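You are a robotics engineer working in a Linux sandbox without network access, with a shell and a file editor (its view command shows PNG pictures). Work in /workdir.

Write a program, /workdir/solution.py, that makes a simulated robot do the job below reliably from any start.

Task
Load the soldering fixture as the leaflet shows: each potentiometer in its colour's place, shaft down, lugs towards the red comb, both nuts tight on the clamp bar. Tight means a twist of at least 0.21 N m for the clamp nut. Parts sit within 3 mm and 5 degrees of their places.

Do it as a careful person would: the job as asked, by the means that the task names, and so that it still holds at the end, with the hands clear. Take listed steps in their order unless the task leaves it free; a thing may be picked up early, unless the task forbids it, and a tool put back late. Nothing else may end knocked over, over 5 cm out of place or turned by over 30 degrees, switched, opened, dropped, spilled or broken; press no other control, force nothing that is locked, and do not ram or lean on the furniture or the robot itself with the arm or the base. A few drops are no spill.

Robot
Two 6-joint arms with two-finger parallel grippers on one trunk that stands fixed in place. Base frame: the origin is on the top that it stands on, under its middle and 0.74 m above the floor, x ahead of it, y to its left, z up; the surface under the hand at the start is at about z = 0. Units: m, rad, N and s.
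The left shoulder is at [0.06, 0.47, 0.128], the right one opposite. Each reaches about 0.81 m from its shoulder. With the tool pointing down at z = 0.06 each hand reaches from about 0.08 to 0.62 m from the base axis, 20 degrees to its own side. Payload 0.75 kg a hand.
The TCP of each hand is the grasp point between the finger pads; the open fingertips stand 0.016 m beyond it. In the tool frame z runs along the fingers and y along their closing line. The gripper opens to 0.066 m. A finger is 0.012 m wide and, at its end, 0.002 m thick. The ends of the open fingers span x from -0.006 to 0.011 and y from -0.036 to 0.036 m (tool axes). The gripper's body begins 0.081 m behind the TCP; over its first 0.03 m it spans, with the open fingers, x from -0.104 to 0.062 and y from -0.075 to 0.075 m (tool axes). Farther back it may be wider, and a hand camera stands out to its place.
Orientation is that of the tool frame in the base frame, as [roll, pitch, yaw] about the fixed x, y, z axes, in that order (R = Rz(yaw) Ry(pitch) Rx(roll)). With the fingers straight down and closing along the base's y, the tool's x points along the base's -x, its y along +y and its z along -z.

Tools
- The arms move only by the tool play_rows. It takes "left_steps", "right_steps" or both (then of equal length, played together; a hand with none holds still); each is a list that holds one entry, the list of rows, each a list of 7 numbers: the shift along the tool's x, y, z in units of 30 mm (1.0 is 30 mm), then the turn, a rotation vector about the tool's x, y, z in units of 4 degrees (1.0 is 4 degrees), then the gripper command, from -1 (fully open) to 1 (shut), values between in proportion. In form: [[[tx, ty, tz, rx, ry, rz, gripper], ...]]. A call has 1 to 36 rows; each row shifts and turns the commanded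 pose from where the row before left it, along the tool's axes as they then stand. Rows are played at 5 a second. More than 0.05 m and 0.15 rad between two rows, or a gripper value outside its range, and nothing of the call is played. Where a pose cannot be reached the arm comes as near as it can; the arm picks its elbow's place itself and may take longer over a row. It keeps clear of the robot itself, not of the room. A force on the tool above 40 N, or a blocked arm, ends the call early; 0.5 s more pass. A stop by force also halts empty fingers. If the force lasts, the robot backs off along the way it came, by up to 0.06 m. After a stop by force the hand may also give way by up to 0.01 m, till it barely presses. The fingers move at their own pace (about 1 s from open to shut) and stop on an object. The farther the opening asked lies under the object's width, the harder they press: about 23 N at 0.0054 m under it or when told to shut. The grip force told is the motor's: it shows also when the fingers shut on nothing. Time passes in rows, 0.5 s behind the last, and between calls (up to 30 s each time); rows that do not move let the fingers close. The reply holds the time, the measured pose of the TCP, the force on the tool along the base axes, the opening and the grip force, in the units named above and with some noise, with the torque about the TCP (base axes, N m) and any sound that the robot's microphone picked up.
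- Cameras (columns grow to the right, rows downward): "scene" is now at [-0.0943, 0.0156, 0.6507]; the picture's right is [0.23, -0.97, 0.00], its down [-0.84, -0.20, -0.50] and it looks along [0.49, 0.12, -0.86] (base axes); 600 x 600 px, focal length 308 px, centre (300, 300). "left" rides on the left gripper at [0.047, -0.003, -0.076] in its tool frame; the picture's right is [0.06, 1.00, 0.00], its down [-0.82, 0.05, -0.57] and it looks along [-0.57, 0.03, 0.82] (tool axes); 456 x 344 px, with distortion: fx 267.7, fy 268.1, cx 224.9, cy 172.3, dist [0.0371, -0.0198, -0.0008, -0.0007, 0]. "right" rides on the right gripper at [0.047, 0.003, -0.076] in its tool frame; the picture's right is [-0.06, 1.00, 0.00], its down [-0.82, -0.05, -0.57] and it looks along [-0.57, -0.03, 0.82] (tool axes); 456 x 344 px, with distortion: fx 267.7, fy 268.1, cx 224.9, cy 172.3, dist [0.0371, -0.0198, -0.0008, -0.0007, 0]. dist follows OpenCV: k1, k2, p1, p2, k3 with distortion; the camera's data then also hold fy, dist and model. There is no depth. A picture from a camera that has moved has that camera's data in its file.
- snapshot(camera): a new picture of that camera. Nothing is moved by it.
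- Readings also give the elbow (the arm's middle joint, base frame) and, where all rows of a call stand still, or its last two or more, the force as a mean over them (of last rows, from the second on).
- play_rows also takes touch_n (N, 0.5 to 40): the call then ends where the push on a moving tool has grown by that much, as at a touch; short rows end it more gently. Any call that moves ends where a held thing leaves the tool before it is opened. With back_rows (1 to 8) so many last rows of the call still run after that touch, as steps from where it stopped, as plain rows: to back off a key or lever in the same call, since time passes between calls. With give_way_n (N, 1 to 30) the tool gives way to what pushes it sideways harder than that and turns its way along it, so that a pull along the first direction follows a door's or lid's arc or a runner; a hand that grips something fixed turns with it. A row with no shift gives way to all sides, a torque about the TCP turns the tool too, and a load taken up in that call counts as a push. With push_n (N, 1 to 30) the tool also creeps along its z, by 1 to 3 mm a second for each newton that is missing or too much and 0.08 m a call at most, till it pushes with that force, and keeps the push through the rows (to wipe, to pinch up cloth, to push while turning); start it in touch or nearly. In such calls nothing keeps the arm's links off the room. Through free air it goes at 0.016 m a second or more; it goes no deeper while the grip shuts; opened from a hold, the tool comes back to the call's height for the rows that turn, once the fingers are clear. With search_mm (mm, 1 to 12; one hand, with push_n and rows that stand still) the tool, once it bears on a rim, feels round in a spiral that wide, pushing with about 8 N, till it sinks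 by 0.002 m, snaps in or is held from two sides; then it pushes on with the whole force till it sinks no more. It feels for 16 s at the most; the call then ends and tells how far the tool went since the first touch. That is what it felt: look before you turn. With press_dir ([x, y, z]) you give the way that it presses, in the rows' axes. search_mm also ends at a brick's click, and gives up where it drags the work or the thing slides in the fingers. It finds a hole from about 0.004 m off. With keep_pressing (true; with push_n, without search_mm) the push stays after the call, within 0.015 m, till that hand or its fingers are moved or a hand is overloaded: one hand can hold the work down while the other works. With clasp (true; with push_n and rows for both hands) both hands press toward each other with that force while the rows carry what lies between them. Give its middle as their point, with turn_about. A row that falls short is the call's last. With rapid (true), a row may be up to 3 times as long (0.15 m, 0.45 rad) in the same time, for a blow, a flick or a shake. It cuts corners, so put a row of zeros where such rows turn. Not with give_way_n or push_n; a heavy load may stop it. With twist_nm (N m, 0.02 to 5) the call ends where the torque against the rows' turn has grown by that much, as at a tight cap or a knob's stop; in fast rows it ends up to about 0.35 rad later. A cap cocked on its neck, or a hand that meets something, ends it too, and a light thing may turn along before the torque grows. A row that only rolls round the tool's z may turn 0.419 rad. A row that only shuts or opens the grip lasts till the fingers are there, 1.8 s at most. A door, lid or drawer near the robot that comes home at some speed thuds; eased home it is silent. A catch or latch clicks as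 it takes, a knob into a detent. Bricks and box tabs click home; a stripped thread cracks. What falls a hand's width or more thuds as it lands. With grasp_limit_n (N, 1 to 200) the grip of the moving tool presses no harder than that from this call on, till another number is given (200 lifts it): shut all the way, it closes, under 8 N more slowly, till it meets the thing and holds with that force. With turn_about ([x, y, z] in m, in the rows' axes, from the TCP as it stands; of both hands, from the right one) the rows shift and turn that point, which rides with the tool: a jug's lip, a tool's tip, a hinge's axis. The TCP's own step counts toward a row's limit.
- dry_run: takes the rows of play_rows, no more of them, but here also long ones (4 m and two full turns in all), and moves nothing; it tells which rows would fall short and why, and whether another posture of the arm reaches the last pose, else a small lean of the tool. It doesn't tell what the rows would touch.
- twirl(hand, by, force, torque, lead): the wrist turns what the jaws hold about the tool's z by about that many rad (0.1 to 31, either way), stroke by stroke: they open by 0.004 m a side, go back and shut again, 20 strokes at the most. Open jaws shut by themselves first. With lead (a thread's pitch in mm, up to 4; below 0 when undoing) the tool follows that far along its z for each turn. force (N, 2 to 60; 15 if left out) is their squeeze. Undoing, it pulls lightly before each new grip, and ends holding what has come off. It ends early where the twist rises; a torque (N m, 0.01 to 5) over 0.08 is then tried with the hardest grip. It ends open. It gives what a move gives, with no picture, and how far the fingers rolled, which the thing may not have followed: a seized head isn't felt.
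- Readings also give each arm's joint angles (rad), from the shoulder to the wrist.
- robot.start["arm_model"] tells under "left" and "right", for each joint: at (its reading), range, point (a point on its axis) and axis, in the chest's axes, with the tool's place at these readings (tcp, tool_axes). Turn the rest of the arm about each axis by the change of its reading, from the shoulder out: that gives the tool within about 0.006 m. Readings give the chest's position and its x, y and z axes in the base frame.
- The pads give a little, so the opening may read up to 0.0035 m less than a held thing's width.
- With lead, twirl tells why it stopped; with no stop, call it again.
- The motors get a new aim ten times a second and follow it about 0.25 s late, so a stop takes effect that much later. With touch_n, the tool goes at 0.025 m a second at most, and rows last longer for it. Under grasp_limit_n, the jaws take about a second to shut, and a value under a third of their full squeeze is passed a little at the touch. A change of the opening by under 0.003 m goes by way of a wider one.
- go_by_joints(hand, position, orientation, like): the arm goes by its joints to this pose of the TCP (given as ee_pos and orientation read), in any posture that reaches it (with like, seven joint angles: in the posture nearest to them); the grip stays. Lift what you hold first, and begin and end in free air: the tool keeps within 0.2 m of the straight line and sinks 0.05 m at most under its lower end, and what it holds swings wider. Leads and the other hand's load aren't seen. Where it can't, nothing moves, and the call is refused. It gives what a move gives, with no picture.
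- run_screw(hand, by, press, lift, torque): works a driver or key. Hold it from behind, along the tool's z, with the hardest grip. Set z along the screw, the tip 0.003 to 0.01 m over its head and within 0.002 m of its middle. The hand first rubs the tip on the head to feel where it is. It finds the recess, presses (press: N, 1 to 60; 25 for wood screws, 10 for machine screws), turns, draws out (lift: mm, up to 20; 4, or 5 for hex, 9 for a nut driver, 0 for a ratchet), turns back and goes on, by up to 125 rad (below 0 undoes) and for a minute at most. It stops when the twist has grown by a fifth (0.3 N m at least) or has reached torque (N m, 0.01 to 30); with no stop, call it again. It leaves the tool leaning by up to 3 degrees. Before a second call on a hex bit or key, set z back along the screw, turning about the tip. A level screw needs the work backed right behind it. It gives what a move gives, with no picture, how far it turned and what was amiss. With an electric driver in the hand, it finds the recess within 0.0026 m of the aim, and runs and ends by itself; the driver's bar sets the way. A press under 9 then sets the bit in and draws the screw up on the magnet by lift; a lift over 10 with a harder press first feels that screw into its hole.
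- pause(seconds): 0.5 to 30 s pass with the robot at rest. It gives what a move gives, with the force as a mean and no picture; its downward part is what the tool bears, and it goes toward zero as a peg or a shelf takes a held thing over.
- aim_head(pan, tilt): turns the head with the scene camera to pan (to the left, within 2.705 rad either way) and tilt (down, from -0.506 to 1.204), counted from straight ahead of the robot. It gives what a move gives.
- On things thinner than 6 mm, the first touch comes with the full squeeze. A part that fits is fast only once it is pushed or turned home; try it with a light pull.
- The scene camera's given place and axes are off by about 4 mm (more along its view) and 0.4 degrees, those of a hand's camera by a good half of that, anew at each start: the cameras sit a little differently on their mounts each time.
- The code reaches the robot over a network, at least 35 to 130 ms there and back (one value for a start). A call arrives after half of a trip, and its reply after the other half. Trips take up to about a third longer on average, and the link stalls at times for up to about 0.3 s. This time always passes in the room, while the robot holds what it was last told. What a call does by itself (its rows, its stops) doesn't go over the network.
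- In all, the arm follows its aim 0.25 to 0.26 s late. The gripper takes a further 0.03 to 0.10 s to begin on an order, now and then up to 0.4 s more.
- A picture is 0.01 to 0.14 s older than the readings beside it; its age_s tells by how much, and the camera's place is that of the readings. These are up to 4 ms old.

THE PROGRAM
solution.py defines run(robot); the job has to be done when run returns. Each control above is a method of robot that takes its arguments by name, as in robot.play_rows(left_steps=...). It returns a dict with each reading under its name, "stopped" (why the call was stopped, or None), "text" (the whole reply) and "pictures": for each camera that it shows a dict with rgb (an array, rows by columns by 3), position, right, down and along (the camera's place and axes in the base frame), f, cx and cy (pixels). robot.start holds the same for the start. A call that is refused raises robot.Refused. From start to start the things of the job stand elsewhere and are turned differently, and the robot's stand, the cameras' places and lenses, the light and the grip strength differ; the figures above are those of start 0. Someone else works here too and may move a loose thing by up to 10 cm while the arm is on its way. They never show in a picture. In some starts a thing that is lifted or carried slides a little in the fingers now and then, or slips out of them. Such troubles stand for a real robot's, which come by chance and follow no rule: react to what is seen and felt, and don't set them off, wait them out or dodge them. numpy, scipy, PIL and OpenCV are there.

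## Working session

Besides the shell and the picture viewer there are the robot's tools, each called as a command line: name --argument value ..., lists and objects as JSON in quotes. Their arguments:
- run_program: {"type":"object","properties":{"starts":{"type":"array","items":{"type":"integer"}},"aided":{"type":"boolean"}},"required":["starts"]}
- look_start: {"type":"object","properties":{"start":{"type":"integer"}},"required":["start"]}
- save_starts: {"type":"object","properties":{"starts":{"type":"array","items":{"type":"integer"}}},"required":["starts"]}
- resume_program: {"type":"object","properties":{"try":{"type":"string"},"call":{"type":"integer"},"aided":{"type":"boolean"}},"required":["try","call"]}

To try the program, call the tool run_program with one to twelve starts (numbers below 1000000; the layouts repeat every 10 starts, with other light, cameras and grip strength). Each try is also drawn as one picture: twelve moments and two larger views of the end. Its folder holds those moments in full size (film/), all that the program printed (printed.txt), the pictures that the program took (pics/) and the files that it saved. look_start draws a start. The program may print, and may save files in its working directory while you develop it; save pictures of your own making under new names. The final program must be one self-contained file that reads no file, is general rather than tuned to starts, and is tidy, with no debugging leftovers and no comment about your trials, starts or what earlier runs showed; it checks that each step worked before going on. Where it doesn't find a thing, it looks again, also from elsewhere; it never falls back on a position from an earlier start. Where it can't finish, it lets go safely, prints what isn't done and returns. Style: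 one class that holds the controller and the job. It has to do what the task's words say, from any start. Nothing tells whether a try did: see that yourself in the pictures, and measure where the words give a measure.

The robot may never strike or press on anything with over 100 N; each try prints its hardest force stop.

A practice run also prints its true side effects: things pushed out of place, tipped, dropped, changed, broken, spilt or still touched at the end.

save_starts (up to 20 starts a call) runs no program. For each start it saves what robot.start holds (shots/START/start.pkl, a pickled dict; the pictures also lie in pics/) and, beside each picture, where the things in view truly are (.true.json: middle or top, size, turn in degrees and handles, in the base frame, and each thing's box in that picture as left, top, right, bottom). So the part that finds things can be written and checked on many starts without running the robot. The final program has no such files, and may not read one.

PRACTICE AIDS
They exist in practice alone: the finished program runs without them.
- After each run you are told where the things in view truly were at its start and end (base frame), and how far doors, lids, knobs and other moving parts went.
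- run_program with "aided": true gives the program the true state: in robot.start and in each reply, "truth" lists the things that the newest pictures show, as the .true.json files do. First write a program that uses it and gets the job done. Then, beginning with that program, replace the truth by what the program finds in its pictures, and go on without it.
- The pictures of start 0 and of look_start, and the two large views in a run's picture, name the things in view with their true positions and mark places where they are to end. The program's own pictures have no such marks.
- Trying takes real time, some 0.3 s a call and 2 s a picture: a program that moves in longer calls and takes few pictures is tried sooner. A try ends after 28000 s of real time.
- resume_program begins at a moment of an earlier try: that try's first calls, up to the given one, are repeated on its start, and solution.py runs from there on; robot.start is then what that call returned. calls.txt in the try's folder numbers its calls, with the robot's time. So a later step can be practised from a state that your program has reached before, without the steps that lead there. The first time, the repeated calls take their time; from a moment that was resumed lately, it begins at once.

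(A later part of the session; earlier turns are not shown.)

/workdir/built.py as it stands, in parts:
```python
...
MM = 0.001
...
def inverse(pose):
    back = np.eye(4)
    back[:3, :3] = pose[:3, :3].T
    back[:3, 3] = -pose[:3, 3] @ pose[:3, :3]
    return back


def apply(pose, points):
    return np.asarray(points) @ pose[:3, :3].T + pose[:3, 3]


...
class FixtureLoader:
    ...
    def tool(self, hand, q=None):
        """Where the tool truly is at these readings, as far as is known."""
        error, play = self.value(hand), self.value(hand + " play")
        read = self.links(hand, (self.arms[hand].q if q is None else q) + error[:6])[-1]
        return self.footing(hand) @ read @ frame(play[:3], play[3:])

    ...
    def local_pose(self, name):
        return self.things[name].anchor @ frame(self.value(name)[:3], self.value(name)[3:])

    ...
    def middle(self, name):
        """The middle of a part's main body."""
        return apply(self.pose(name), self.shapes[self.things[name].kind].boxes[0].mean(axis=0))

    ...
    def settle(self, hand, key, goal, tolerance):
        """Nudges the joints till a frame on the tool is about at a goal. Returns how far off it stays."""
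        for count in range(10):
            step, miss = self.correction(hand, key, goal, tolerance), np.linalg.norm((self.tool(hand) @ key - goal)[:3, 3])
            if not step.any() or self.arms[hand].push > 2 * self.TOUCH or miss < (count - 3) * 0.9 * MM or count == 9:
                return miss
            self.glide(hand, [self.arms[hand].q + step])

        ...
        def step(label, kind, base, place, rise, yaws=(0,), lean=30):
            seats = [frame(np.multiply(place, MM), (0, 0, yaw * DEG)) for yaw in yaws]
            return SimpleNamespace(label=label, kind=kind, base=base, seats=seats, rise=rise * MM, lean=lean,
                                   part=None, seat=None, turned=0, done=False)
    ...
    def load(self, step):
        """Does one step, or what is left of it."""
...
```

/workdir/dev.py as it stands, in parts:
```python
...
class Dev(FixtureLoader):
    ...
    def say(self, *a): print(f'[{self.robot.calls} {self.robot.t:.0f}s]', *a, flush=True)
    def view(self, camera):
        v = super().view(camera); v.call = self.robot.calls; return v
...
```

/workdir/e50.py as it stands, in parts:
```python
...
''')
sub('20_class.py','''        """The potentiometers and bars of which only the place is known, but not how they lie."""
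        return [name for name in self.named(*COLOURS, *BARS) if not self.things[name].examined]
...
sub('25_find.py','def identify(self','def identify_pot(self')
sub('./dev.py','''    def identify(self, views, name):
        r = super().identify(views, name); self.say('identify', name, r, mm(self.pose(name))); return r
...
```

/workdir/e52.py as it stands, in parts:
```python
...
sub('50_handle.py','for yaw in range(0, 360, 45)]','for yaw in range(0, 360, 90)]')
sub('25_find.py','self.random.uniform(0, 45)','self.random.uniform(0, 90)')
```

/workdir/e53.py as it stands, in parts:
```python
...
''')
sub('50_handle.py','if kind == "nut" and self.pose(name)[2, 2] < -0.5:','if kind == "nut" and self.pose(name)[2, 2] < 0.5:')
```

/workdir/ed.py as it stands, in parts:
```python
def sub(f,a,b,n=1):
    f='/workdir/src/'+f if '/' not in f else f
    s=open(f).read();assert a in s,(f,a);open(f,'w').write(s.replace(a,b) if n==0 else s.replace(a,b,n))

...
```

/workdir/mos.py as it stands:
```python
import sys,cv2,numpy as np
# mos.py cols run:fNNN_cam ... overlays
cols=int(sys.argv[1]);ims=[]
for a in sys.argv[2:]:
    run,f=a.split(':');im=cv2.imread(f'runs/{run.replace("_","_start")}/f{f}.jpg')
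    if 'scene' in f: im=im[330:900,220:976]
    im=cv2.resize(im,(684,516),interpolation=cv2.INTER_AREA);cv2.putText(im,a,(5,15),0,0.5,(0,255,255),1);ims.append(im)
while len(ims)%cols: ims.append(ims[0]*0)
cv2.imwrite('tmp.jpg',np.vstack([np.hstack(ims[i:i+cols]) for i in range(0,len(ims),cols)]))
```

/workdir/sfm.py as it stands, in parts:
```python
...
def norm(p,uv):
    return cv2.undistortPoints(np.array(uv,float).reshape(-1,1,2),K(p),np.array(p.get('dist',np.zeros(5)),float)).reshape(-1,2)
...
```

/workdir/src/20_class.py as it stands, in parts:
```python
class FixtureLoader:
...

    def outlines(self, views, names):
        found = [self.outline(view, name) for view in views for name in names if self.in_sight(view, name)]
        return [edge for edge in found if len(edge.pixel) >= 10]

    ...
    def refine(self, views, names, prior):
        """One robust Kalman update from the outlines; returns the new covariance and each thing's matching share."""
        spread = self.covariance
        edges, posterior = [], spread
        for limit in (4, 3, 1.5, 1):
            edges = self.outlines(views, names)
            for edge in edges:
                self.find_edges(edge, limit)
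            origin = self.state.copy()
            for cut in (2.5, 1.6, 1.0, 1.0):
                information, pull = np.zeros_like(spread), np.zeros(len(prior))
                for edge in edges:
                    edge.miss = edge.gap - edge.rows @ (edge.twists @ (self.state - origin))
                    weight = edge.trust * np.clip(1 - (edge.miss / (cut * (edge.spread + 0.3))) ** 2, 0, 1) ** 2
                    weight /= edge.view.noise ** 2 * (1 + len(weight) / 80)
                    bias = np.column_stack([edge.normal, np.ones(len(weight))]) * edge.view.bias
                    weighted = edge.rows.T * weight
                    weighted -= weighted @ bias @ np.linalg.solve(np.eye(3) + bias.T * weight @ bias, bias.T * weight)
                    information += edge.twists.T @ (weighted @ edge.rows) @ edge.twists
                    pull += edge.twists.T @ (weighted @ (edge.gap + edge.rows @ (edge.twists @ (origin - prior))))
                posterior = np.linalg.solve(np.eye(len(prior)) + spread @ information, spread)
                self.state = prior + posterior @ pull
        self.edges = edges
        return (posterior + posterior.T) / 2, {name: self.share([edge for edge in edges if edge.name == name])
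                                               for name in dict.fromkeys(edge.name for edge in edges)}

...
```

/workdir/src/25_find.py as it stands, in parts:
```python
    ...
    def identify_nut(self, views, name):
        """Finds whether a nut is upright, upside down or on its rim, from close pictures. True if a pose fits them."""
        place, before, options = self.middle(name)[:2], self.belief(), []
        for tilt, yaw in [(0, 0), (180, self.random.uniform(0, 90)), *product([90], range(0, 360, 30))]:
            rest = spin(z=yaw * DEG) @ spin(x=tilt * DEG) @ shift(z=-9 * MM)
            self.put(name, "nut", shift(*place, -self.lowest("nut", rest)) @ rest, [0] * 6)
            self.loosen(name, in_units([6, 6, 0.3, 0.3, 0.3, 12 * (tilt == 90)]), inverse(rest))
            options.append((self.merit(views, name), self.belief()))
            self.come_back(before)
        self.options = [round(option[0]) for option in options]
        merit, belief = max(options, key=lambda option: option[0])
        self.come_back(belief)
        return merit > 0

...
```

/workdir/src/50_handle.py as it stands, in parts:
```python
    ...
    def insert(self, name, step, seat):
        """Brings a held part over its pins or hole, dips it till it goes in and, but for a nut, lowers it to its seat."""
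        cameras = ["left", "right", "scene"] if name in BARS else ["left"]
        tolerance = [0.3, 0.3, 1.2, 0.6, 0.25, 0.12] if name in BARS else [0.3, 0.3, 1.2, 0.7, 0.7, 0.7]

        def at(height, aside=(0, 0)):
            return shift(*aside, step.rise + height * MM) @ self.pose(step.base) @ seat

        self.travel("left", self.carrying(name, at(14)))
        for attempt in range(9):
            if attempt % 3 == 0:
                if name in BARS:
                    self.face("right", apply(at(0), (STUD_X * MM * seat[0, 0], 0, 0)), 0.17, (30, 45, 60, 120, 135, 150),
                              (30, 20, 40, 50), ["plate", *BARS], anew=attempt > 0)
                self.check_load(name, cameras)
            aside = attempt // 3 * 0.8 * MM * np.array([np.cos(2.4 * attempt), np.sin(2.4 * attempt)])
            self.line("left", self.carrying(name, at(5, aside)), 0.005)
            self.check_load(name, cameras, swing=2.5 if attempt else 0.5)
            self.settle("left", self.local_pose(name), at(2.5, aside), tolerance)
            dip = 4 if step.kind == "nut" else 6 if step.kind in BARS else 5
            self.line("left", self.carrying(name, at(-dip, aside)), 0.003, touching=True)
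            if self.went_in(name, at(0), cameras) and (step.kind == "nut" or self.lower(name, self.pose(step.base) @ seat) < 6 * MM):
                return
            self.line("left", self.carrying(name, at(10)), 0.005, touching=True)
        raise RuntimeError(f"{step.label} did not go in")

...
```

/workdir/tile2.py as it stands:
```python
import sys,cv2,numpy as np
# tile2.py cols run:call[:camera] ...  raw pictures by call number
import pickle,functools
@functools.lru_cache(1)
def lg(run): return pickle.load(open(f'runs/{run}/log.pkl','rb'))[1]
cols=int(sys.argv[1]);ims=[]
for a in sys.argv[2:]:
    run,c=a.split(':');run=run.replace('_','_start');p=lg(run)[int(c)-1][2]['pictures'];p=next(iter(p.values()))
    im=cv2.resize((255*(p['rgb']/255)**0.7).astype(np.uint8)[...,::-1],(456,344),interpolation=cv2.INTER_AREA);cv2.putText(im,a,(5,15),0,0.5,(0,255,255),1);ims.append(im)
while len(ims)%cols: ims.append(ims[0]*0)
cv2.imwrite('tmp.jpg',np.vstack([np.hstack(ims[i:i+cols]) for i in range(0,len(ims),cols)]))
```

```bash
cd /workdir && awk -F'[][ ]' '$2>=236 && $2<=266' runs/050_start19/out.txt | grep -v -E "route|CHECKPOINT|pattern" | cut -c1-200 | grep -v "glide l [0-9]*  dq" | head -40; grep -c "CATCH False" runs/049_start*/out.txt runs/04[3-6]_start*/out.txt | grep -v ":0" | tr '\n' ' '; grep "CATCH" runs/049_start*/out.txt runs/04[3-6]_start*/out.txt | wc -l
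```

```text
[240 419s]  settled 0.27 -0.28 -0.02 0.40 0.35 0.08
[241 420s]   grip left 0 0.0287 33.1
[244 429s]   fit 125 ['left'] {'plate': 1.0, 'nest': 0.48, 'blue 6': 0.35, 'nut 18': 0.92} dl 0.53 -0.69 0.07 0.08 0.10 -0.05 | in hand 0.29 -0.22 -0.21 -0.23 -0.28 0.18
[246 431s]   fit 126 ['left'] {'plate': 1.0, 'nest': 0.5, 'blue 6': 0.44, 'nut 18': 0.94} dl -0.01 -0.10 -0.07 -0.01 -0.00 -0.02 | in hand 0.05 -0.03 -0.08 -0.06 0.00 0.17
[252 436s]  settled -0.19 -1.06 -1.10 0.42 -0.51 -0.08
[253 438s]   glide l 4 touch dq [ 0.33 -2.38 -7.97  3.21  7.14  3.24] miss mm [0.88 0.14 3.72] F [4.2, -7.5, 1.1]
[253 438s]  touched nut 18 0.12 -0.99 3.72 -0.25 0.06 -0.17 z 67.1 push 1.1
[255 443s]   glide l 4 touch dq [-0.27 -9.28 -2.38  1.5   3.16 11.06] miss mm [ 0.21 -0.06  5.89] F [0.2, -1.2, -2.1]
[255 443s]  touched nut 18 -0.26 0.28 5.89 0.41 0.28 -0.66 z 77.4 push -2.1
[257 447s] CATCH False
[258 449s]   glide l 5 touch dq [ 2.17 -0.95 -2.72 -3.25 -3.54  3.23] miss mm [ 1.13 -0.8   1.37] F [1.4, -2.3, 0.9]
[258 449s]  touched nut 18 -0.96 -1.16 1.36 -0.06 0.45 -0.06 z 78.7 push 0.9
[260 450s]   fit 127 ['left'] {'plate': 1.0, 'blue 6': 0.44, 'nut 18': 0.94} dl 0.01 0.16 0.04 -0.04 -0.00 0.07 | in hand 2.18 -1.40 0.73 -0.13 -0.53 -0.24
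[262 452s]  settled 0.02 0.01 -1.82 0.52 -0.25 0.03
[263 454s]   glide l 4 touch dq [ 2.08 -4.87 -0.7  -5.56  0.42  3.63] miss mm [ 0.19 -0.21  2.96] F [7.9, -10.3, -0.3]
[263 454s]  touched nut 18 -0.36 -0.17 2.94 0.12 0.42 -0.08 z 66.3 push -0.3
[265 459s]   glide l 4 touch dq [-1.12  2.44  8.67  2.41 -9.02 12.95] miss mm [-0.17 -0.01 -3.97] F [1.3, 0.1, -21.2]
[265 459s]  touched nut 18 0.04 -0.18 -3.97 -0.18 0.09 -0.80 z 67.0 push -21.2
[265 459s] CATCH True
[266 460s]   grip left 0.0404 0.0408 0.1
runs/043_start60/out.txt:1 31
```

```bash
cd /workdir && python mos.py 3 050_12:120_left 050_12:122_left 050_12:123_left 050_12:124_left 050_12:125_left 050_12:127_left; awk -F'[][ ]' '$2>=255 && $2<=286' runs/050_start12/out.txt | grep -E "glide" | cut -c1-140; python - <<'EOF'
import pickle
log=pickle.load(open('/workdir/runs/050_start12/log.pkl','rb'))[1]
print([(i+1,log[i][2].get('left_opening')) for i in range(238,287) if 'left_opening' in log[i][2]])
EOF
```

```text
[255 463s]   glide l 1 touch dq [ 0.18  0.28 -0.86  0.72  4.64 -0.7 ] miss mm [-0.38  0.56  0.15] F [-1.0, 0.4, -2.2]
[256 465s]   glide l 4  dq [ 2.84 -1.61 -4.23 -1.39  7.89  4.65] miss mm [0.33 0.56 1.63] F [0.4, -0.7, 2.0]
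[258 466s]   glide l 1  dq [-0.96 -1.46 -0.18  0.42 -1.46  0.71] miss mm [ 0.17 -0.44  0.52] F [1.7, -0.1, 1.8]
[259 467s]   glide l 1  dq [ 1.12 -2.45  1.27 -3.05 -1.57  2.54] miss mm [-0.14 -0.12  0.44] F [-0.2, -1.0, 1.5]
[260 469s]   glide l 5 touch dq [ 0.03 -5.48 -5.12  3.34  2.27 -1.41] miss mm [ 1.56 -0.53  3.11] F [0.0, -0.1, 10.6]
[261 471s]   glide l 5 touch dq [-5.28  0.93  3.02  5.99  0.88 -6.18] miss mm [-1.29  0.3  -1.1 ] F [0.3, 0.3, -2.4]
[262 472s]   glide l 1  dq [-0.61  5.51 -1.61  1.02 -3.54 -1.04] miss mm [ 0.8  -0.7  -1.28] F [0.4, -1.1, 0.9]
[264 474s]   glide l 1  dq [ 3.85  3.45 -2.23 -6.25  3.81  8.36] miss mm [ 0.21  0.44 -0.67] F [3.6, -2.6, 0.5]
[265 474s]   glide l 1  dq [-3.6  -2.96  4.21  3.59 -1.85 -7.52] miss mm [-1.14  0.07 -0.27] F [0.2, 0.7, 2.0]
[266 475s]   glide l 1  dq [ 0.76 -0.44  1.77 -4.67 -3.44  5.42] miss mm [-0.3  -0.3  -0.29] F [-1.3, -0.3, 3.9]
[267 476s]   glide l 1  dq [-0.29  0.63  0.08 -1.87 -1.23  3.35] miss mm [-0.12 -0.37 -0.17] F [0.0, -1.0, 5.8]
[268 478s]   glide l 5 touch dq [  1.37 -11.59  -6.44   1.45   2.39  -2.9 ] miss mm [ 2.08 -1.02  5.6 ] F [-1.9, 0.0, 13.2]
[269 479s]   glide l 4 touch dq [-1.67 -2.73  8.15  6.47  1.86 -7.84] miss mm [-1.87  2.23 -1.88] F [0.6, -0.1, -2.2]
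[271 482s]   glide l 4  dq [  2.59  -1.75   1.88   8.5    6.37 -12.37] miss mm [ 0.13  2.62 -0.4 ] F [0.7, -0.2, 2.6]
[273 483s]   glide l 1  dq [-2.92 -5.91 10.99  8.95 -5.95 -4.07] miss mm [-1.48  1.91 -1.23] F [-2.9, 2.2, -1.4]
[274 484s]   glide l 1  dq [ 2.58  2.7  -3.83 -7.27  5.95  7.47] miss mm [-0.19 -0.22  0.03] F [-2.2, 1.7, -0.9]
[275 485s]   glide l 1  dq [ 0.03  0.57 -0.21  2.48  0.39 -5.34] miss mm [ 0.25  0.32 -0.12] F [-2.5, 2.2, -1.0]
[276 486s]   glide l 1  dq [ 1.14  0.53 -0.62 -2.01  2.94 -1.31] miss mm [-0.26  0.31 -0.09] F [-2.6, 2.4, -0.6]
[277 487s]   glide l 5 touch dq [ 4.68 -7.9  -8.69  0.67  3.49  6.67] miss mm [ 3.04 -0.47  4.96] F [0.1, 0.5, 13.3]
[278 489s]   glide l 4 touch dq [ 0.84 -0.25  2.95 -2.37  0.78  2.96] miss mm [-0.94  0.67 -0.85] F [0.4, -1.1, -2.5]
[279 490s]   glide l 1  dq [-0.79 -0.33 -2.71  6.16  3.04 -2.41] miss mm [0.77 0.32 0.86] F [0.7, 0.2, 1.3]
[281 491s]   glide l 1  dq [ 1.28 -3.99  6.84 -1.41 -0.8   3.27] miss mm [-1.44  1.45 -0.67] F [-2.5, 1.7, -1.7]
[282 492s]   glide l 1  dq [ 1.17  0.2  -0.6  -1.7   3.67  2.67] miss mm [-0.34  0.43  0.02] F [-2.5, 2.4, -1.1]
[283 493s]   glide l 1  dq [-0.22  3.45 -1.69  3.29 -0.75 -8.08] miss mm [ 0.77 -0.03 -0.6 ] F [-3.1, 2.5, 0.0]
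[284 494s]   glide l 1  dq [ 1.31  0.41 -1.95 -1.52  2.59  5.24] miss mm [0.21 0.06 0.36] F [-1.8, 1.9, -0.9]
[285 496s]   glide l 5 touch dq [  0.47  -1.29 -12.4    2.65  -3.18  -0.39] miss mm [ 4.15 -2.76  4.04] F [3.3, -0.7, 12.9]
[(239, 0.0287), (240, 0.0287), (241, 0.0287), (243, 0.0287), (245, 0.0287), (246, 0.0287), (247, 0.0287), (248, 0.0287), (249, 0.0287), (250, 0.027), (251, 0.0276), (252, 0.0277), (253, 0.0277), (254, 0.0277), (255, 0.0276), (256, 0.0276), (258, 0.0276), (259, 0.0276), (260, 0.0254), (261, 0.0254), (262, 0.0254), (264, 0.0253), (265, 0.0253), (266, 0.0253), (267, 0.0253), (268, 0.025), (269, 0.025), (271, 0.0248), (273, 0.0248), (274, 0.0248), (275, 0.0247), (276, 0.0247), (277, 0.0244), (278, 0.0226), (279, 0.0226), (281, 0.0226), (282, 0.0224), (283, 0.0224), (284, 0.0223), (285, 0.0103), (286, 0.0094), (287, 0.0092)]
```

View /workdir/tmp.jpg

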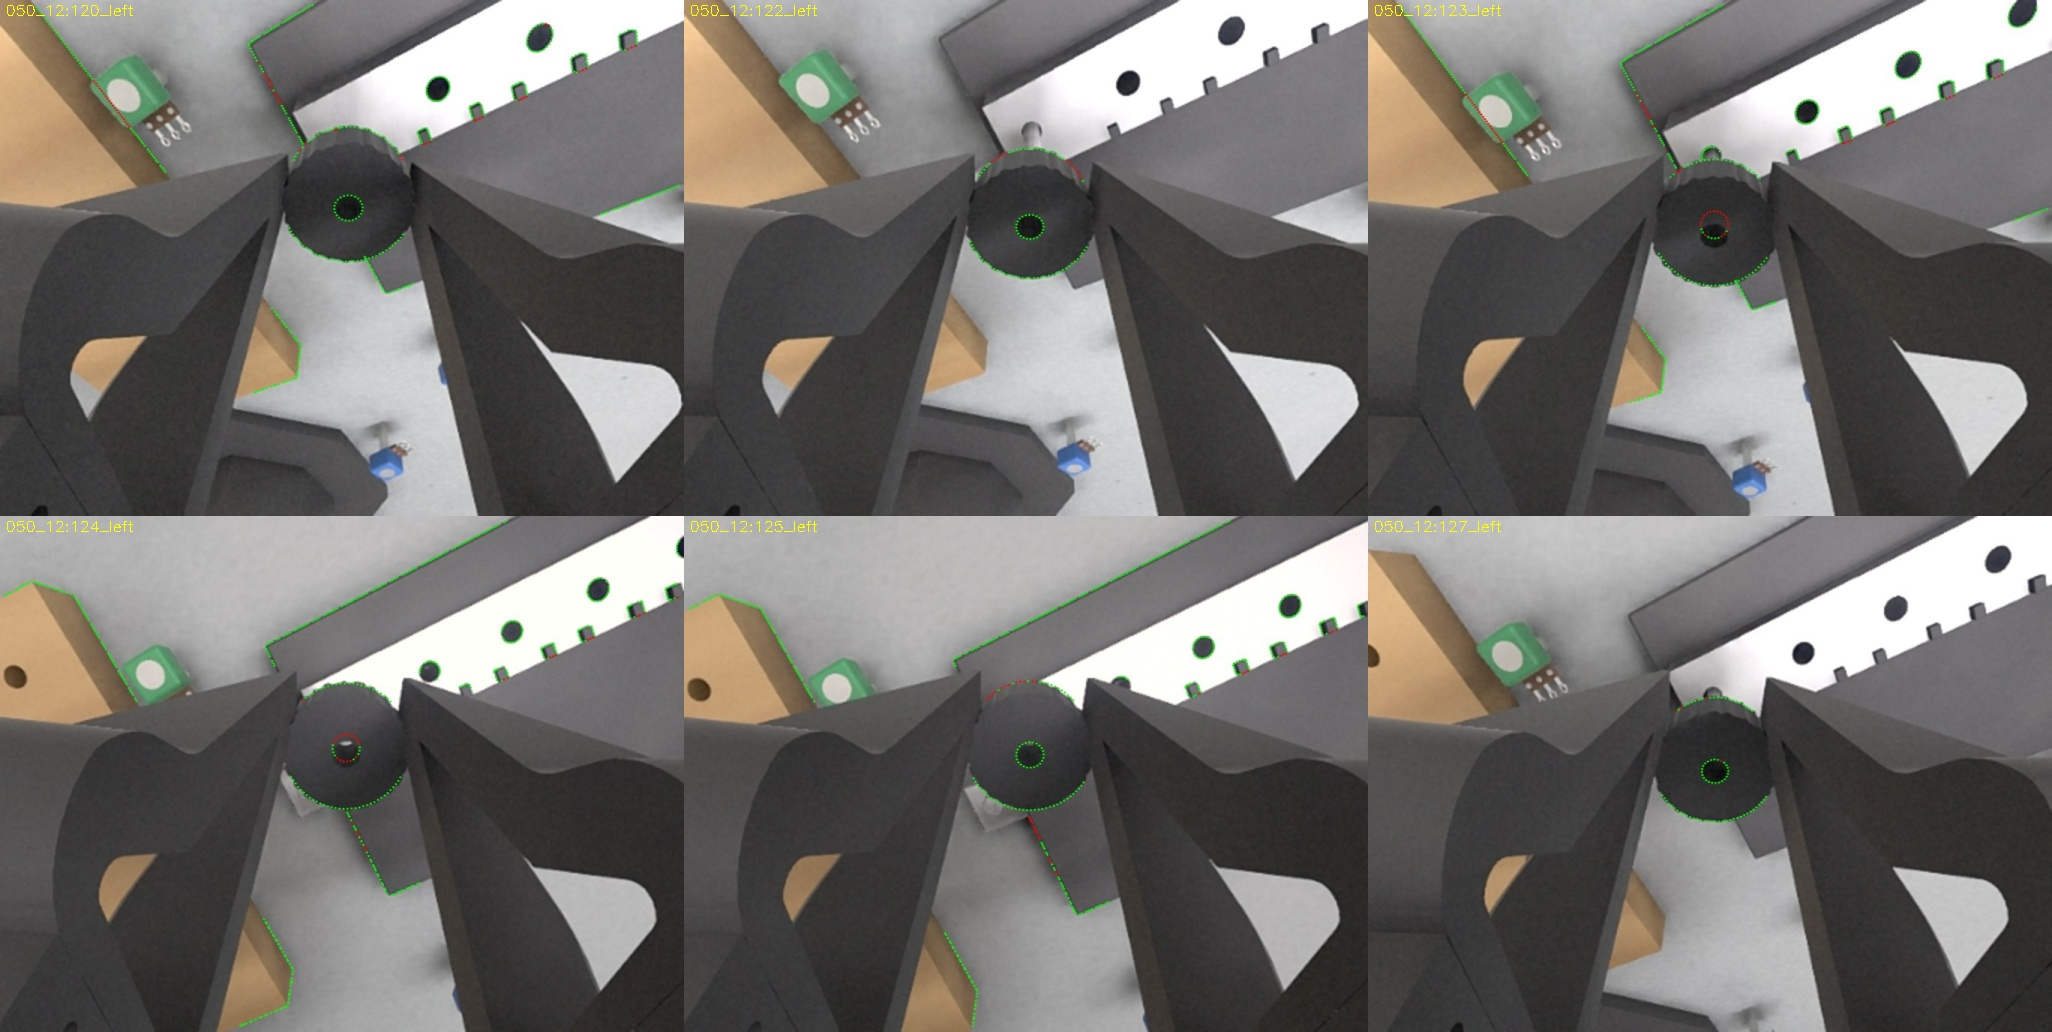

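```bash
cd /workdir && cat > nt5.py <<'EOF'
import glob,re,pickle
for run in sorted(glob.glob('runs/04[3-9]_start*')+glob.glob('runs/05*_start*')):
    try: txt=open(run+'/out.txt').read()
    except: continue
    ms=list(re.finditer(r'\[(\d+) \d+s\] CATCH (\w+)',txt))
    if not ms: continue
    start,log=pickle.load(open(run+'/log.pkl','rb'))
    last=int(re.findall(r'\[(\d+) \d+s\]',txt)[-1]);off=max(last-len(log),0)
    out=[]
    for m in ms:
        c=int(m[1])-off-(2 if m[2]=='False' else 0)
        ops=[log[i][2].get('left_opening') for i in range(c-7,c)];ops=[o for o in ops if o]
        t=re.findall(r'touched nut \d+ (\S+) (\S+) .* z (\S+) push (\S+)',txt[:m.start()])[-2]
        out.append(f"{m[2][0]} {'/'.join('%.1f'%(o*1e3) for o in ops[-4:])} xy{t[0]},{t[1]} z{t[2]} p{t[3]}")
    print(run[5:].replace('start',''),' | '.join(out))
EOF
python nt5.py
```

```text
043_51 T 28.8/28.8/28.8/28.8 xy1.30,0.05 z65.4 p12.7 | T 26.9/26.9/26.7/26.7 xy0.76,-0.16 z65.8 p5.7
043_52 T 26.6/26.6/26.6/26.6 xy0.03,-0.27 z65.0 p17.8 | T 28.4/28.4/27.4/27.0 xy-0.02,0.25 z65.9 p4.8
043_54 T 27.8/27.8/27.6/27.6 xy0.52,-0.71 z65.1 p17.3 | T 26.8/26.8/26.8/26.8 xy0.71,-0.09 z66.6 p2.3
043_55 T 27.4/26.9/26.9/26.9 xy-0.29,-0.09 z65.1 p12.8 | T 26.9/26.9/26.9/26.9 xy-0.03,0.30 z65.8 p14.6
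043_56 T 28.8/28.8/28.5/28.5 xy0.18,-0.21 z65.2 p13.7 | T 28.8/28.8/28.8/28.8 xy0.51,0.83 z66.2 p1.3
043_57 T 27.2/26.9/26.8/26.8 xy0.20,-0.86 z66.1 p12.8 | T 26.8/26.8/26.8/26.8 xy-0.39,-0.00 z66.4 p2.8
043_59 T 29.0/28.7/28.7/28.7 xy-0.07,-0.92 z65.0 p14.4 | T 29.0/28.7/28.7/28.7 xy0.78,-0.80 z65.9 p2.9
043_60 F 28.8/27.0/27.0/27.0 xy0.22,-0.22 z67.0 p13.7 | T 27.0/27.0/26.8/26.8 xy0.03,-0.11 z65.2 p11.4 | T 26.8/26.8/26.8/26.8 xy0.54,-0.22 z65.7 p1.0
049_61 T 29.1/28.8/28.8/28.8 xy0.23,0.35 z65.6 p14.3 | T 27.0/27.0/27.0/27.0 xy0.38,-0.55 z65.6 p11.6
049_62 T 26.7/26.7/26.7/26.7 xy0.59,0.07 z65.4 p16.7 | T 26.7/26.7/26.7/26.7 xy0.93,0.16 z66.1 p6.5
049_63 T 27.0/27.0/26.7/26.7 xy-0.80,0.30 z65.1 p14.9 | T 27.0/26.7/26.7/26.7 xy-0.35,0.14 z65.9 p8.0
049_65 T 28.8/28.6/27.1/27.0 xy0.50,-0.77 z65.5 p6.4 | T 26.8/26.8/26.8/26.8 xy0.55,-0.07 z67.4 p2.0
049_68 T 28.6/28.6/28.6/28.6 xy0.45,-0.11 z65.5 p15.4 | T 28.6/28.3/27.1/26.9 xy0.52,-0.13 z65.7 p11.4
049_69 T 29.0/29.0/29.0/29.0 xy-0.04,-1.06 z65.4 p11.1 | T 28.8/28.8/28.8/28.8 xy-0.38,0.31 z66.0 p12.7
049_70 T 28.9/28.7/28.7/28.6 xy0.31,0.06 z65.6 p10.6 | T 26.8/26.8/26.8/26.8 xy0.79,0.24 z66.4 p2.0
050_10 T 28.7/28.7/28.7/28.7 xy0.35,-0.58 z66.2 p14.3 | T 26.7/26.7/26.7/26.7 xy0.32,-1.04 z65.4 p1.4
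050_11 T 28.3/28.3/26.9/26.8 xy0.08,-0.43 z66.7 p13.8 | T 26.7/26.7/26.7/26.7 xy1.27,-0.14 z66.8 p14.6
050_12 F 28.7/27.0/27.6/27.7 xy0.42,0.49 z66.1 p11.4 | T 27.8/27.8/27.4/27.2 xy1.12,0.20 z66.1 p-1.8
050_13 F 26.7/26.7/27.6/27.6 xy0.45,0.10 z66.3 p18.5 | F 27.3/26.7/24.3/24.0 xy0.17,-0.90 z66.4 p8.5 | T 27.9/27.9/27.6/27.3 xy0.62,0.40 z65.7 p18.0 | T 27.0/27.0/26.7/26.7 xy-0.48,0.64 z66.2 p5.3
050_14 T 28.5/28.5/28.5/28.2 xy-0.49,0.26 z66.1 p11.9 | T 26.7/26.7/26.7/26.7 xy0.82,0.24 z65.6 p-0.9
050_15 T 27.0/27.0/27.0/27.0 xy0.07,-0.46 z65.1 p6.4 | T 27.0/27.0/27.0/27.0 xy-0.21,-0.23 z65.5 p12.7
050_17 T 27.2/27.0/26.9/26.9 xy0.64,0.01 z66.0 p14.4 | T 28.8/28.8/28.6/28.6 xy0.57,-0.68 z65.1 p8.3
050_19 T 28.7/28.7/28.6/28.6 xy0.45,0.07 z66.0 p9.5 | F 28.7/28.5/26.9/26.9 xy0.12,-0.99 z67.1 p1.1 | T 26.8/26.8/26.8/26.8 xy-0.36,-0.17 z66.3 p-0.3
050_26 T 27.2/27.2/27.0/26.8 xy-1.00,0.71 z66.7 p14.1 | T 26.8/26.8/26.8/26.8 xy-0.01,-0.07 z65.7 p7.4
050_28 T 28.9/28.5/28.5/28.5 xy-0.79,-0.41 z65.7 p11.0 | T 28.5/28.5/27.7/27.0 xy0.55,0.13 z65.3 p0.9
```

```bash
cd /workdir && python - <<'EOF'
from ed import *
sub('50_handle.py','''            self.settle("left", self.local_pose(name), at(2.5, aside), tolerance)
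''','''            if step.kind == "nut" and np.linalg.norm(apply(inverse(self.tool("left")), self.middle(name))[:2]) > 3 * MM:
                raise RuntimeError(f"{step.label} has slid off the wrist's axis")
            self.settle("left", self.local_pose(name), at(2.5, aside), tolerance)
''')
EOF
grep -B14 -A3 "met something" runs/050_start15/out.txt | cut -c1-220; echo; grep -B4 -A1 "nut part has been moved" runs/050_start10/out.txt | cut -c1-220;  grep -E "SURVEY" runs/050_start10/out.txt | grep -o -E "^\[[0-9]+|'nut [0-9]+': [^]]*" | tr '\n' ' '
```

```text
[56 116s]   route right 0.018000000000000002 4 [135.78  24.5   52.32] [1.4  0.57 1.33 0.05 1.21 2.09] 1.0
[57 123s]   glide r 25  dq [ 1.26 -1.83 -7.58  3.87 -1.37 -4.22] miss mm [-0.95  2.81  3.11] F [-0.4, 1.0, -3.8]
[59 123s]   fit 30 ['right', 'scene'] {'clamp': 0.96, 'nest': 0.81, 'nut 10': 0.91, 'plate': 1.0, 'rack': 0.99, 'comb': 1.0, 'nut 9': 0.93} dr -0.40 3.03 -0.64 -0.38 0.09 0.10 | in hand 0.26 0.08 0.32 0.13 0.17 -0.06
[60 126s]   glide r 5  dq [-0.98 -6.78 -0.58 -2.64 -7.6  -2.16] miss mm [1.33 2.17 3.54] F [1.5, 0.6, -1.9]
[61 127s]   glide r 1  dq [ 0.33 -7.48  1.79 -1.7  -3.51  0.64] miss mm [0.29 0.83 3.21] F [0.7, -0.6, 3.2]
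[62 128s]   glide r 1  dq [-0.32 -5.64 -1.68  0.28  1.89 -3.47] miss mm [0.21 0.68 3.26] F [0.3, -2.9, 3.5]
[63 128s]   glide r 1  dq [-0.1  -6.8   0.61  1.16  0.25 -4.36] miss mm [-0.1   0.45  3.2 ] F [0.6, 1.2, 7.1]
[64 129s]   glide r 1  dq [-0.38 -6.1  -0.1   1.11  0.13 -4.23] miss mm [0.08 0.6  3.06] F [1.5, 1.6, 8.5]
[65 130s]   glide r 1  dq [-0.04 -6.51 -0.23 -0.73  1.32 -2.11] miss mm [0.22 0.42 3.28] F [0.6, -2.4, 3.3]
[66 131s]   glide r 1  dq [-0.08 -6.26 -0.9   0.01  4.2  -1.4 ] miss mm [0.04 0.05 3.35] F [-0.6, -6.3, 5.4]
[67 132s]   glide r 1  dq [ 0.17 -6.61 -0.26 -0.32  3.37 -0.17] miss mm [-0.02  0.06  3.35] F [-0.6, -2.8, 9.6]
[67 132s]  settled -0.02 0.38 3.37 0.16 0.03 0.03
[68 134s]   glide r 4 touch dq [  0.34 -11.86  -8.98  -2.01  11.3    5.5 ] miss mm [0.46 1.71 8.36] F [-0.4, -4.8, 18.0]
[68 134s]  touched nest -0.82 1.82 8.37 0.52 0.19 -0.24 z 7.2 push 18.0
trouble: the nest part met something on its way down
[68 134s] CHECKPOINT recover 68
[70 138s]   route right 0.018000000000000002 3 [134.32  24.02  52.  ] [1.41 0.56 1.34 0.05 1.21 2.8 ] 0.3
[71 144s]   glide r 16  dq [-0.82 18.05 -8.22  0.9   4.01  3.25] miss mm [ 0.27  0.22 -6.6 ] F [0.4, 0.5, -2.2]

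[113 204s]   grip left 0.0404 0.0399 0.0
[113 204s]   route left 0.018000000000000002 3 [351.45 171.05  49.13] [-0.78  0.35  1.7   0.03  1.12  1.84] 1.4
[115 214s]   glide l 37  dq [-2.72 -1.98  0.73  4.18 -2.04 -9.53] miss mm [-0.07 -0.52  0.65] F [0.5, -0.3, 1.5]
[116 214s]   fit 49 ['left'] {'plate': 0.96, 'nest': 0.9, 'nut 10': 0.44, 'nut 12': 0.55} dl 1.12 0.53 0.13 0.01 0.11 0.10
trouble: the nut part has been moved
[116 214s] CHECKPOINT recover 116
[5 'nut 9': [369.0, 118.0, 0.0 'nut 10': [130.0, 79.0, 0.0 [107 'nut 10': [131.0, 79.0, -0.0 'nut 12': [346.0, 170.0, 0.0 [120 'nut 10': [131.0, 79.0, -0.0 'nut 14': [346.0, 170.0, 0.0 [135 'nut 16': [346.0, 170.0, 0.0 'nut 17': [128.0, 80.0, 0.0 [158 'nut 19': [356.0, 174.0, 0.0 'nut 20': [128.0, 80.0, 0.0 
```

```bash
cd /workdir && grep "plan nest" runs/050_start15/out.txt | cut -c1-200; grep -A22 "met something" runs/050_start15/out.txt | cut -c1-160 | tail -19; python mos.py 2 050_15:030_scene 050_15:030_right
```

```text
[43 92s] plan nest 316.02 -99.72 0.01 0.01 -0.04 -2.56 right grasp 2.60 0.00 22.00 0.00 180.00 0.00 spot 134.00 26.00 0.00 0.00 0.00 -40.00 2.4
[86 172s] plan nest 131.59 26.86 0.08 -0.57 0.43 -80.19 left grasp 2.60 0.00 22.00 0.00 180.00 0.00 seat 0.2
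[72 145s]   glide r 1 touch dq [ 1.36  5.91  1.86  0.97 -0.22  0.31] miss mm [-1.   -0.89 -3.44] F [0.9, 0.5, -2.8]
[72 145s]  touched nest 0.81 -1.19 -3.47 -0.19 -0.39 0.04 z 15.9 push -2.8
[73 146s]   glide r 1 touch dq [ 1.38  8.8  -3.46 -1.38  7.14  0.78] miss mm [-0.6  -1.08 -3.37] F [-0.2, -1.3, -3.8]
[73 146s]  touched nest 1.19 -0.82 -3.41 -0.16 -0.70 0.06 z 12.0 push -3.8
[74 147s]   glide r 1 touch dq [ 1.15  3.04 -7.48 -3.74  6.34  5.02] miss mm [0.24 0.72 0.58] F [0.3, 5.3, -5.6]
[74 147s]  touched nest -0.60 0.42 0.59 0.15 -0.17 -0.14 z 12.0 push -5.6
[75 148s]   glide r 1 touch dq [ 0.66  4.48 -2.45  1.97 -0.7   2.32] miss mm [-0.61  0.57 -1.54] F [-0.1, 0.8, -1.8]
[75 148s]  touched nest -0.67 -0.54 -1.53 -0.12 -0.04 -0.14 z 5.8 push -1.8
[76 149s]   glide r 1 touch dq [ 0.78  5.42 -3.9  -1.48  3.43  2.04] miss mm [-0.11  0.01 -1.6 ] F [0.1, -0.3, 6.8]
[76 149s]  touched nest 0.06 -0.11 -1.61 -0.02 -0.29 -0.04 z 1.8 push 6.8
[77 150s]   grip right 0.039 0.0388 0.2
[78 153s]   route right 0.018000000000000002 2 [ 330. -420.  280.] [ 0.16 -0.26  1.67  0.04  1.71  0.15] 0.1
[79 158s]   glide r 22  dq [-1.95 11.4  15.75 -0.05 -0.28  4.74] miss mm [-0.56 -0.64 -7.75] F [3.6, 0.1, 1.9]
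[80 158s]   fit 31 ['scene'] {'plate': 1.0, 'rack': 0.99, 'clamp': 0.98, 'comb': 0.97, 'nut 9': 0.93, 'nut 10': 1.0}
[80 158s]   pattern scene clamp 0.9 324.00 -144.00 11.20 0.00 0.00 0.00
[80 158s]   fit 32 ['scene'] {'clamp': 0.97}
[80 158s]   pattern scene comb 0.83 352.00 -232.00 17.60 0.00 0.00 22.50
[80 158s]   fit 33 ['scene'] {'comb': 0.97}
[80 158s]   pattern scene nest 0.77 130.00 26.00 22.00 0.00 0.00 -81.00
```

View /workdir/tmp.jpg

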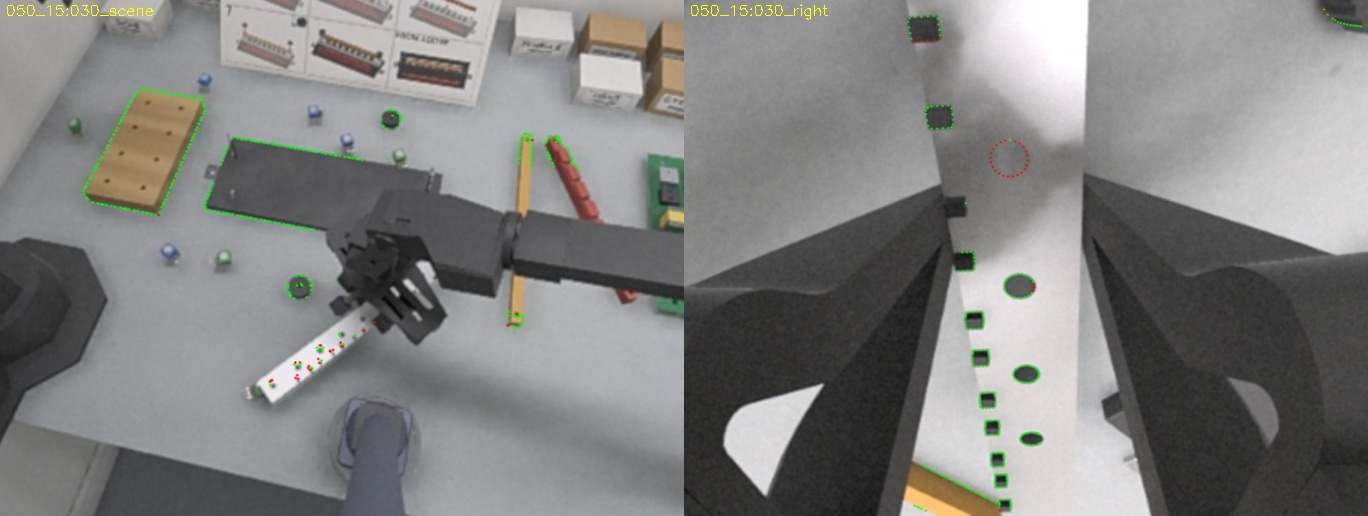

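```bash
cd /workdir && awk -F'[][ ]' '$2<=57' runs/050_start15/out.txt | grep -E "plan|SURVEY|BLOCKER|identify|release|grip" | cut -c1-420; grep -E "SURVEY" runs/050_start15/out.txt | sed -n 2p | cut -c1-700;  python tile2.py 3 050_15:5 050_15:58 050_15:80 2>&1 | tail -1; grep snapshot runs/050_start15/calls.txt | head -20 | tr '\n' ';' | cut -c1-900
```

```text
[5 9s] SURVEY {'plate': [343.0, 132.0, -0.0], 'leaflet': [525.0, 147.0, -3.0], 'rack': [331.0, 406.0, 0.0], 'clamp': [324.0, -144.0, -0.0], 'comb': [353.0, -233.0, -0.0], 'nest': [315.0, -100.0, 0.0], 'green 1': [339.0, 520.0, 0.0], 'green 2': [338.0, 302.0, 0.0], 'green 3': [384.0, 36.0, 0.0], 'green 4': [173.0, 231.0, 0.0], 'blue 5': [469.0, 359.0, 0.0], 'blue 6': [440.0, 176.0, 0.0], 'blue 7': [397.0, 116.0, 0.0],
[26 56s] identify green 2 True 340.09 305.40 -0.23 -0.02 0.33 143.23
[27 62s]   grip left 0.027 0.027 0.2
[35 72s]   grip left 0 0.0152 33.4
[41 89s] release green 2 0.00 0.00 -0.03 0.13 0.02 0.23
[42 90s]   grip left 0.027 0.0274 0.0
[43 92s] plan nest 316.02 -99.72 0.01 0.01 -0.04 -2.56 right grasp 2.60 0.00 22.00 0.00 180.00 0.00 spot 134.00 26.00 0.00 0.00 0.00 -40.00 2.4
[45 102s]   grip right 0.039 0.0391 0.1
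[55 114s]   grip right 0 0.0277 33.8
[80 158s] SURVEY {'plate': [343.0, 132.0, -0.0], 'leaflet': [525.0, 147.0, -3.0], 'rack': [332.0, 407.0, -0.0], 'clamp': [325.0, -145.0, -0.0], 'comb': [354.0, -233.0, 0.0], 'green 1': [340.0, 520.0, 0.0], 'green 3': [385.0, 36.0, 0.0], 'green 4': [174.0, 231.0, 0.0], 'blue 5': [470.0, 359.0, 0.0], 'blue 6': [441.0, 176.0, 0.0], 'blue 7': [397.0, 116.0, 0.0], 'blue 8': [169.0, 305.0, 0.0], 'nut 9': [466.0, 63.0, 0.0], 'nut 10': [163.0, 130.0, -0.0], 'nest': [132.0, 26.0, 0.0], 'green 11': [18.0, 132.0, 0.0]}
5 9.6 s snapshot;7 16.9 s snapshot;9 19.8 s snapshot;11 22.4 s snapshot;13 26.1 s snapshot;16 32.7 s snapshot;18 37.7 s snapshot;20 41.5 s snapshot;22 44.7 s snapshot;24 48.9 s snapshot;26 56.6 s snapshot;29 65.4 s snapshot;39 85.6 s snapshot;47 105.9 s snapshot;48 106.0 s snapshot;58 123.3 s snapshot;59 123.4 s snapshot;80 158.3 s snapshot;81 163.2 s snapshot;84 168.4 s snapshot;
```

```bash
cd /workdir && python - <<'EOF'
from ed import *
sub('20_class.py','        self.edges = edges\n','')
sub('25_find.py','        self.options = [round(option[0]) for option in options]\n','')
sub('./dev.py',"    def view(self, camera):","    def outlines(self, views, names):\n        self.edges = super().outlines(views, names); return self.edges\n    def view(self, camera):")
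EOF
python build.py; python -m pyflakes solution.py 2>&1 | head; python -m pycodestyle --max-line-length=140 solution.py 2>&1 | head; awk '{ if (length($0)>130) n++; if (length($0)>140) m++; if (length($0)>120) k++ } END {print NR, k, n, m}' solution.py; awk 'length($0)>130 {print FNR": "length($0)": "$0}' solution.py | cut -c1-190; grep -n -B3 -E "^class |^def part_shapes|^    # ------" solution.py | grep -v "^--" | cut -c1-70 | head -80
```

```text
python3.13: No module named pyflakes
python3.13: No module named pycodestyle
2292 93 18 1
212: 131:         face = apply(inverse(rolled("nest", quarter)), box((-0.153, 0.153), (-width / 2, width / 2), (height - 1e-5, height))) / MM
213: 132:         shapes["nest", quarter] = shape([], nest_marks + holes(PLACES_X, 0, 7.2) + holes(studs, 0, 6.4) + [(face, "shiny")], [nest])
239: 134:     return SimpleNamespace(pose=pinch @ shift(-middle * MM, 0, -depth * MM), pinch=pinch, width=width, cost=cost, makeshift=makeshift)
250: 131:             found.append(grasp_at(pinch, 9, width, bool(x) * (3 + abs(x) / 15 + abs(4 * pinch[0, 2] * np.sign(x) + 1.5)), bool(x)))
381: 131:     KEEP_OFF = np.array([(0, 38, -31, 150), (0, -38, -31, 150), (64, 24, -78, 118), (64, -24, -78, 118), (-86, 0, -137, 166)]) * MM
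486: 136:         self.things[name] = SimpleNamespace(kind=kind, anchor=pose, hand=hand, examined=bool(hand) or kind not in COLOURS, seated=False)
918: 145:         guesses = [shift(*rise * ray / ray[2]) @ pose @ half @ spin(x=roll) @ inverse(half) for rise, roll in product((0, 0.04), (0, np.pi / 4))]
954: 138:         likely = (0.25 < sizes) & (sizes < 4.5) & (stats[:, 4] >= 5) & self.on_bench(points) & ((view.camera == "scene") | (depth < 0.45))
956: 133:         return [centres[k] for k in np.flatnonzero(likely) if strength[labels == k].max() > 0.38 and clear[labels == k].mean() > 0.8]
976: 134:             for name in sorted(self.named(colour), key=lambda name: (name in vague) + self.offsets(view, name, spots).min(initial=1)):
1002: 136:         """Notes the dark patches of a nut's size that are new in this picture; once a nut has been carried, they may lie in any way."""
1443: 134:             plans = [((-170, -25), 0.3, 0, 0), ((-160, -25), 0.22, -90, 15), ((-160, -25), 0.19, 60, -15), ((150, -25), 0.2, -60, 20)]
1526: 135:         identify, leans = (self.identify_nut, VIEW_LEANS[::-1]) if self.things[name].kind == "nut" else (self.identify_pot, VIEW_LEANS)
1585: 135:             found[hand] = {k: cost + max(4 - spare / 0.005, 0) for k, cost in self.holds(hand, name, pose, among, rooms[hand]).items()}
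1605: 140:                 if total < best[0] and all(self.strain(hand, shift(*share * way) @ pose @ grasp.pose, self.wide(name), rooms[hand]) < np.inf
1662: 135:                  for k, cost in self.holds("left", name, self.pose(step.base) @ seat, steep, rooms["left"], step.rise + 0.012).items()]
1676: 133:         skip = sorted(set(self.loose(*WIDTH)) - {name}, key=lambda each: np.linalg.norm(ends - self.pose(each)[:3, 3], axis=1).min())
1938: 133:             if self.went_in(name, at(0), cameras) and (step.kind == "nut" or self.lower(name, self.pose(step.base) @ seat) < 6 * MM):
184-    return round(np.arctan2(up[1], up[2]) / (np.pi / 2)) % 4
185-
186-
187:def part_shapes():
352-    return min(least_distance(points[:, None], body.boxes).min(ini
353-               least_distance(own, others.boxes[near, None]).min(i
354-
355:class FixtureLoader:
396-        self.todo, self.uncalibrated = self.steps(), ["right", "le
397-        self.tried, self.handled, self.setbacks, self.goal = [], s
398-
399:    # ------------------------------------------------------------
461-        q = self.solve(hand, inverse(self.footing(hand)) @ pose @ 
462-        return None if q is None else q - error[:6]
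463-
464:    # ------------------------------------------------------------
537-        twists[:, self.slots[name]] = adjoint(self.pose(name))
538-        return twists
539-
540:    # ------------------------------------------------------------
655-                    cv2.fillConvexPoly(free, cv2.convexHull(np.int
656-        return free
657-
658:    # ------------------------------------------------------------
824-            self.forget(name)
825-        return min(match.values(), default=0)
826-
827:    # ------------------------------------------------------------
1136-                self.come_back(before)
1137-        return match
1138-
1139:    # -----------------------------------------------------------
1284-                return miss
1285-            self.glide(hand, [self.arms[hand].q + step])
1286-
1287:    # -----------------------------------------------------------
1405-        for hand in ("right", "left"):
1406-            self.park(hand)
1407-
1408:    # -----------------------------------------------------------
1548-                self.look(views[-1:])
1549-        return len(views) > 1 and self.identify_bar(views, name)
1550-
1551:    # -----------------------------------------------------------
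1730-        """The camera best looks to the left: the other hand watc
1731-        return 4 * (1 - tool[0, 0]) if step.kind == "nut" else 2.
1732-
1733:    # -----------------------------------------------------------
1910-        self.grip(hand, opening)
1911-        self.forget(name)
1912-
1913:    # -----------------------------------------------------------
1975-            self.unseat(step)
1976-            raise RuntimeError(f"{step.label} does not sit right"
1977-
1978:    # -----------------------------------------------------------
2083-                return self.lift("left", 0.028)
2084-        raise RuntimeError("the nuts do not stay tight")
2085-
2086:    # -----------------------------------------------------------
```

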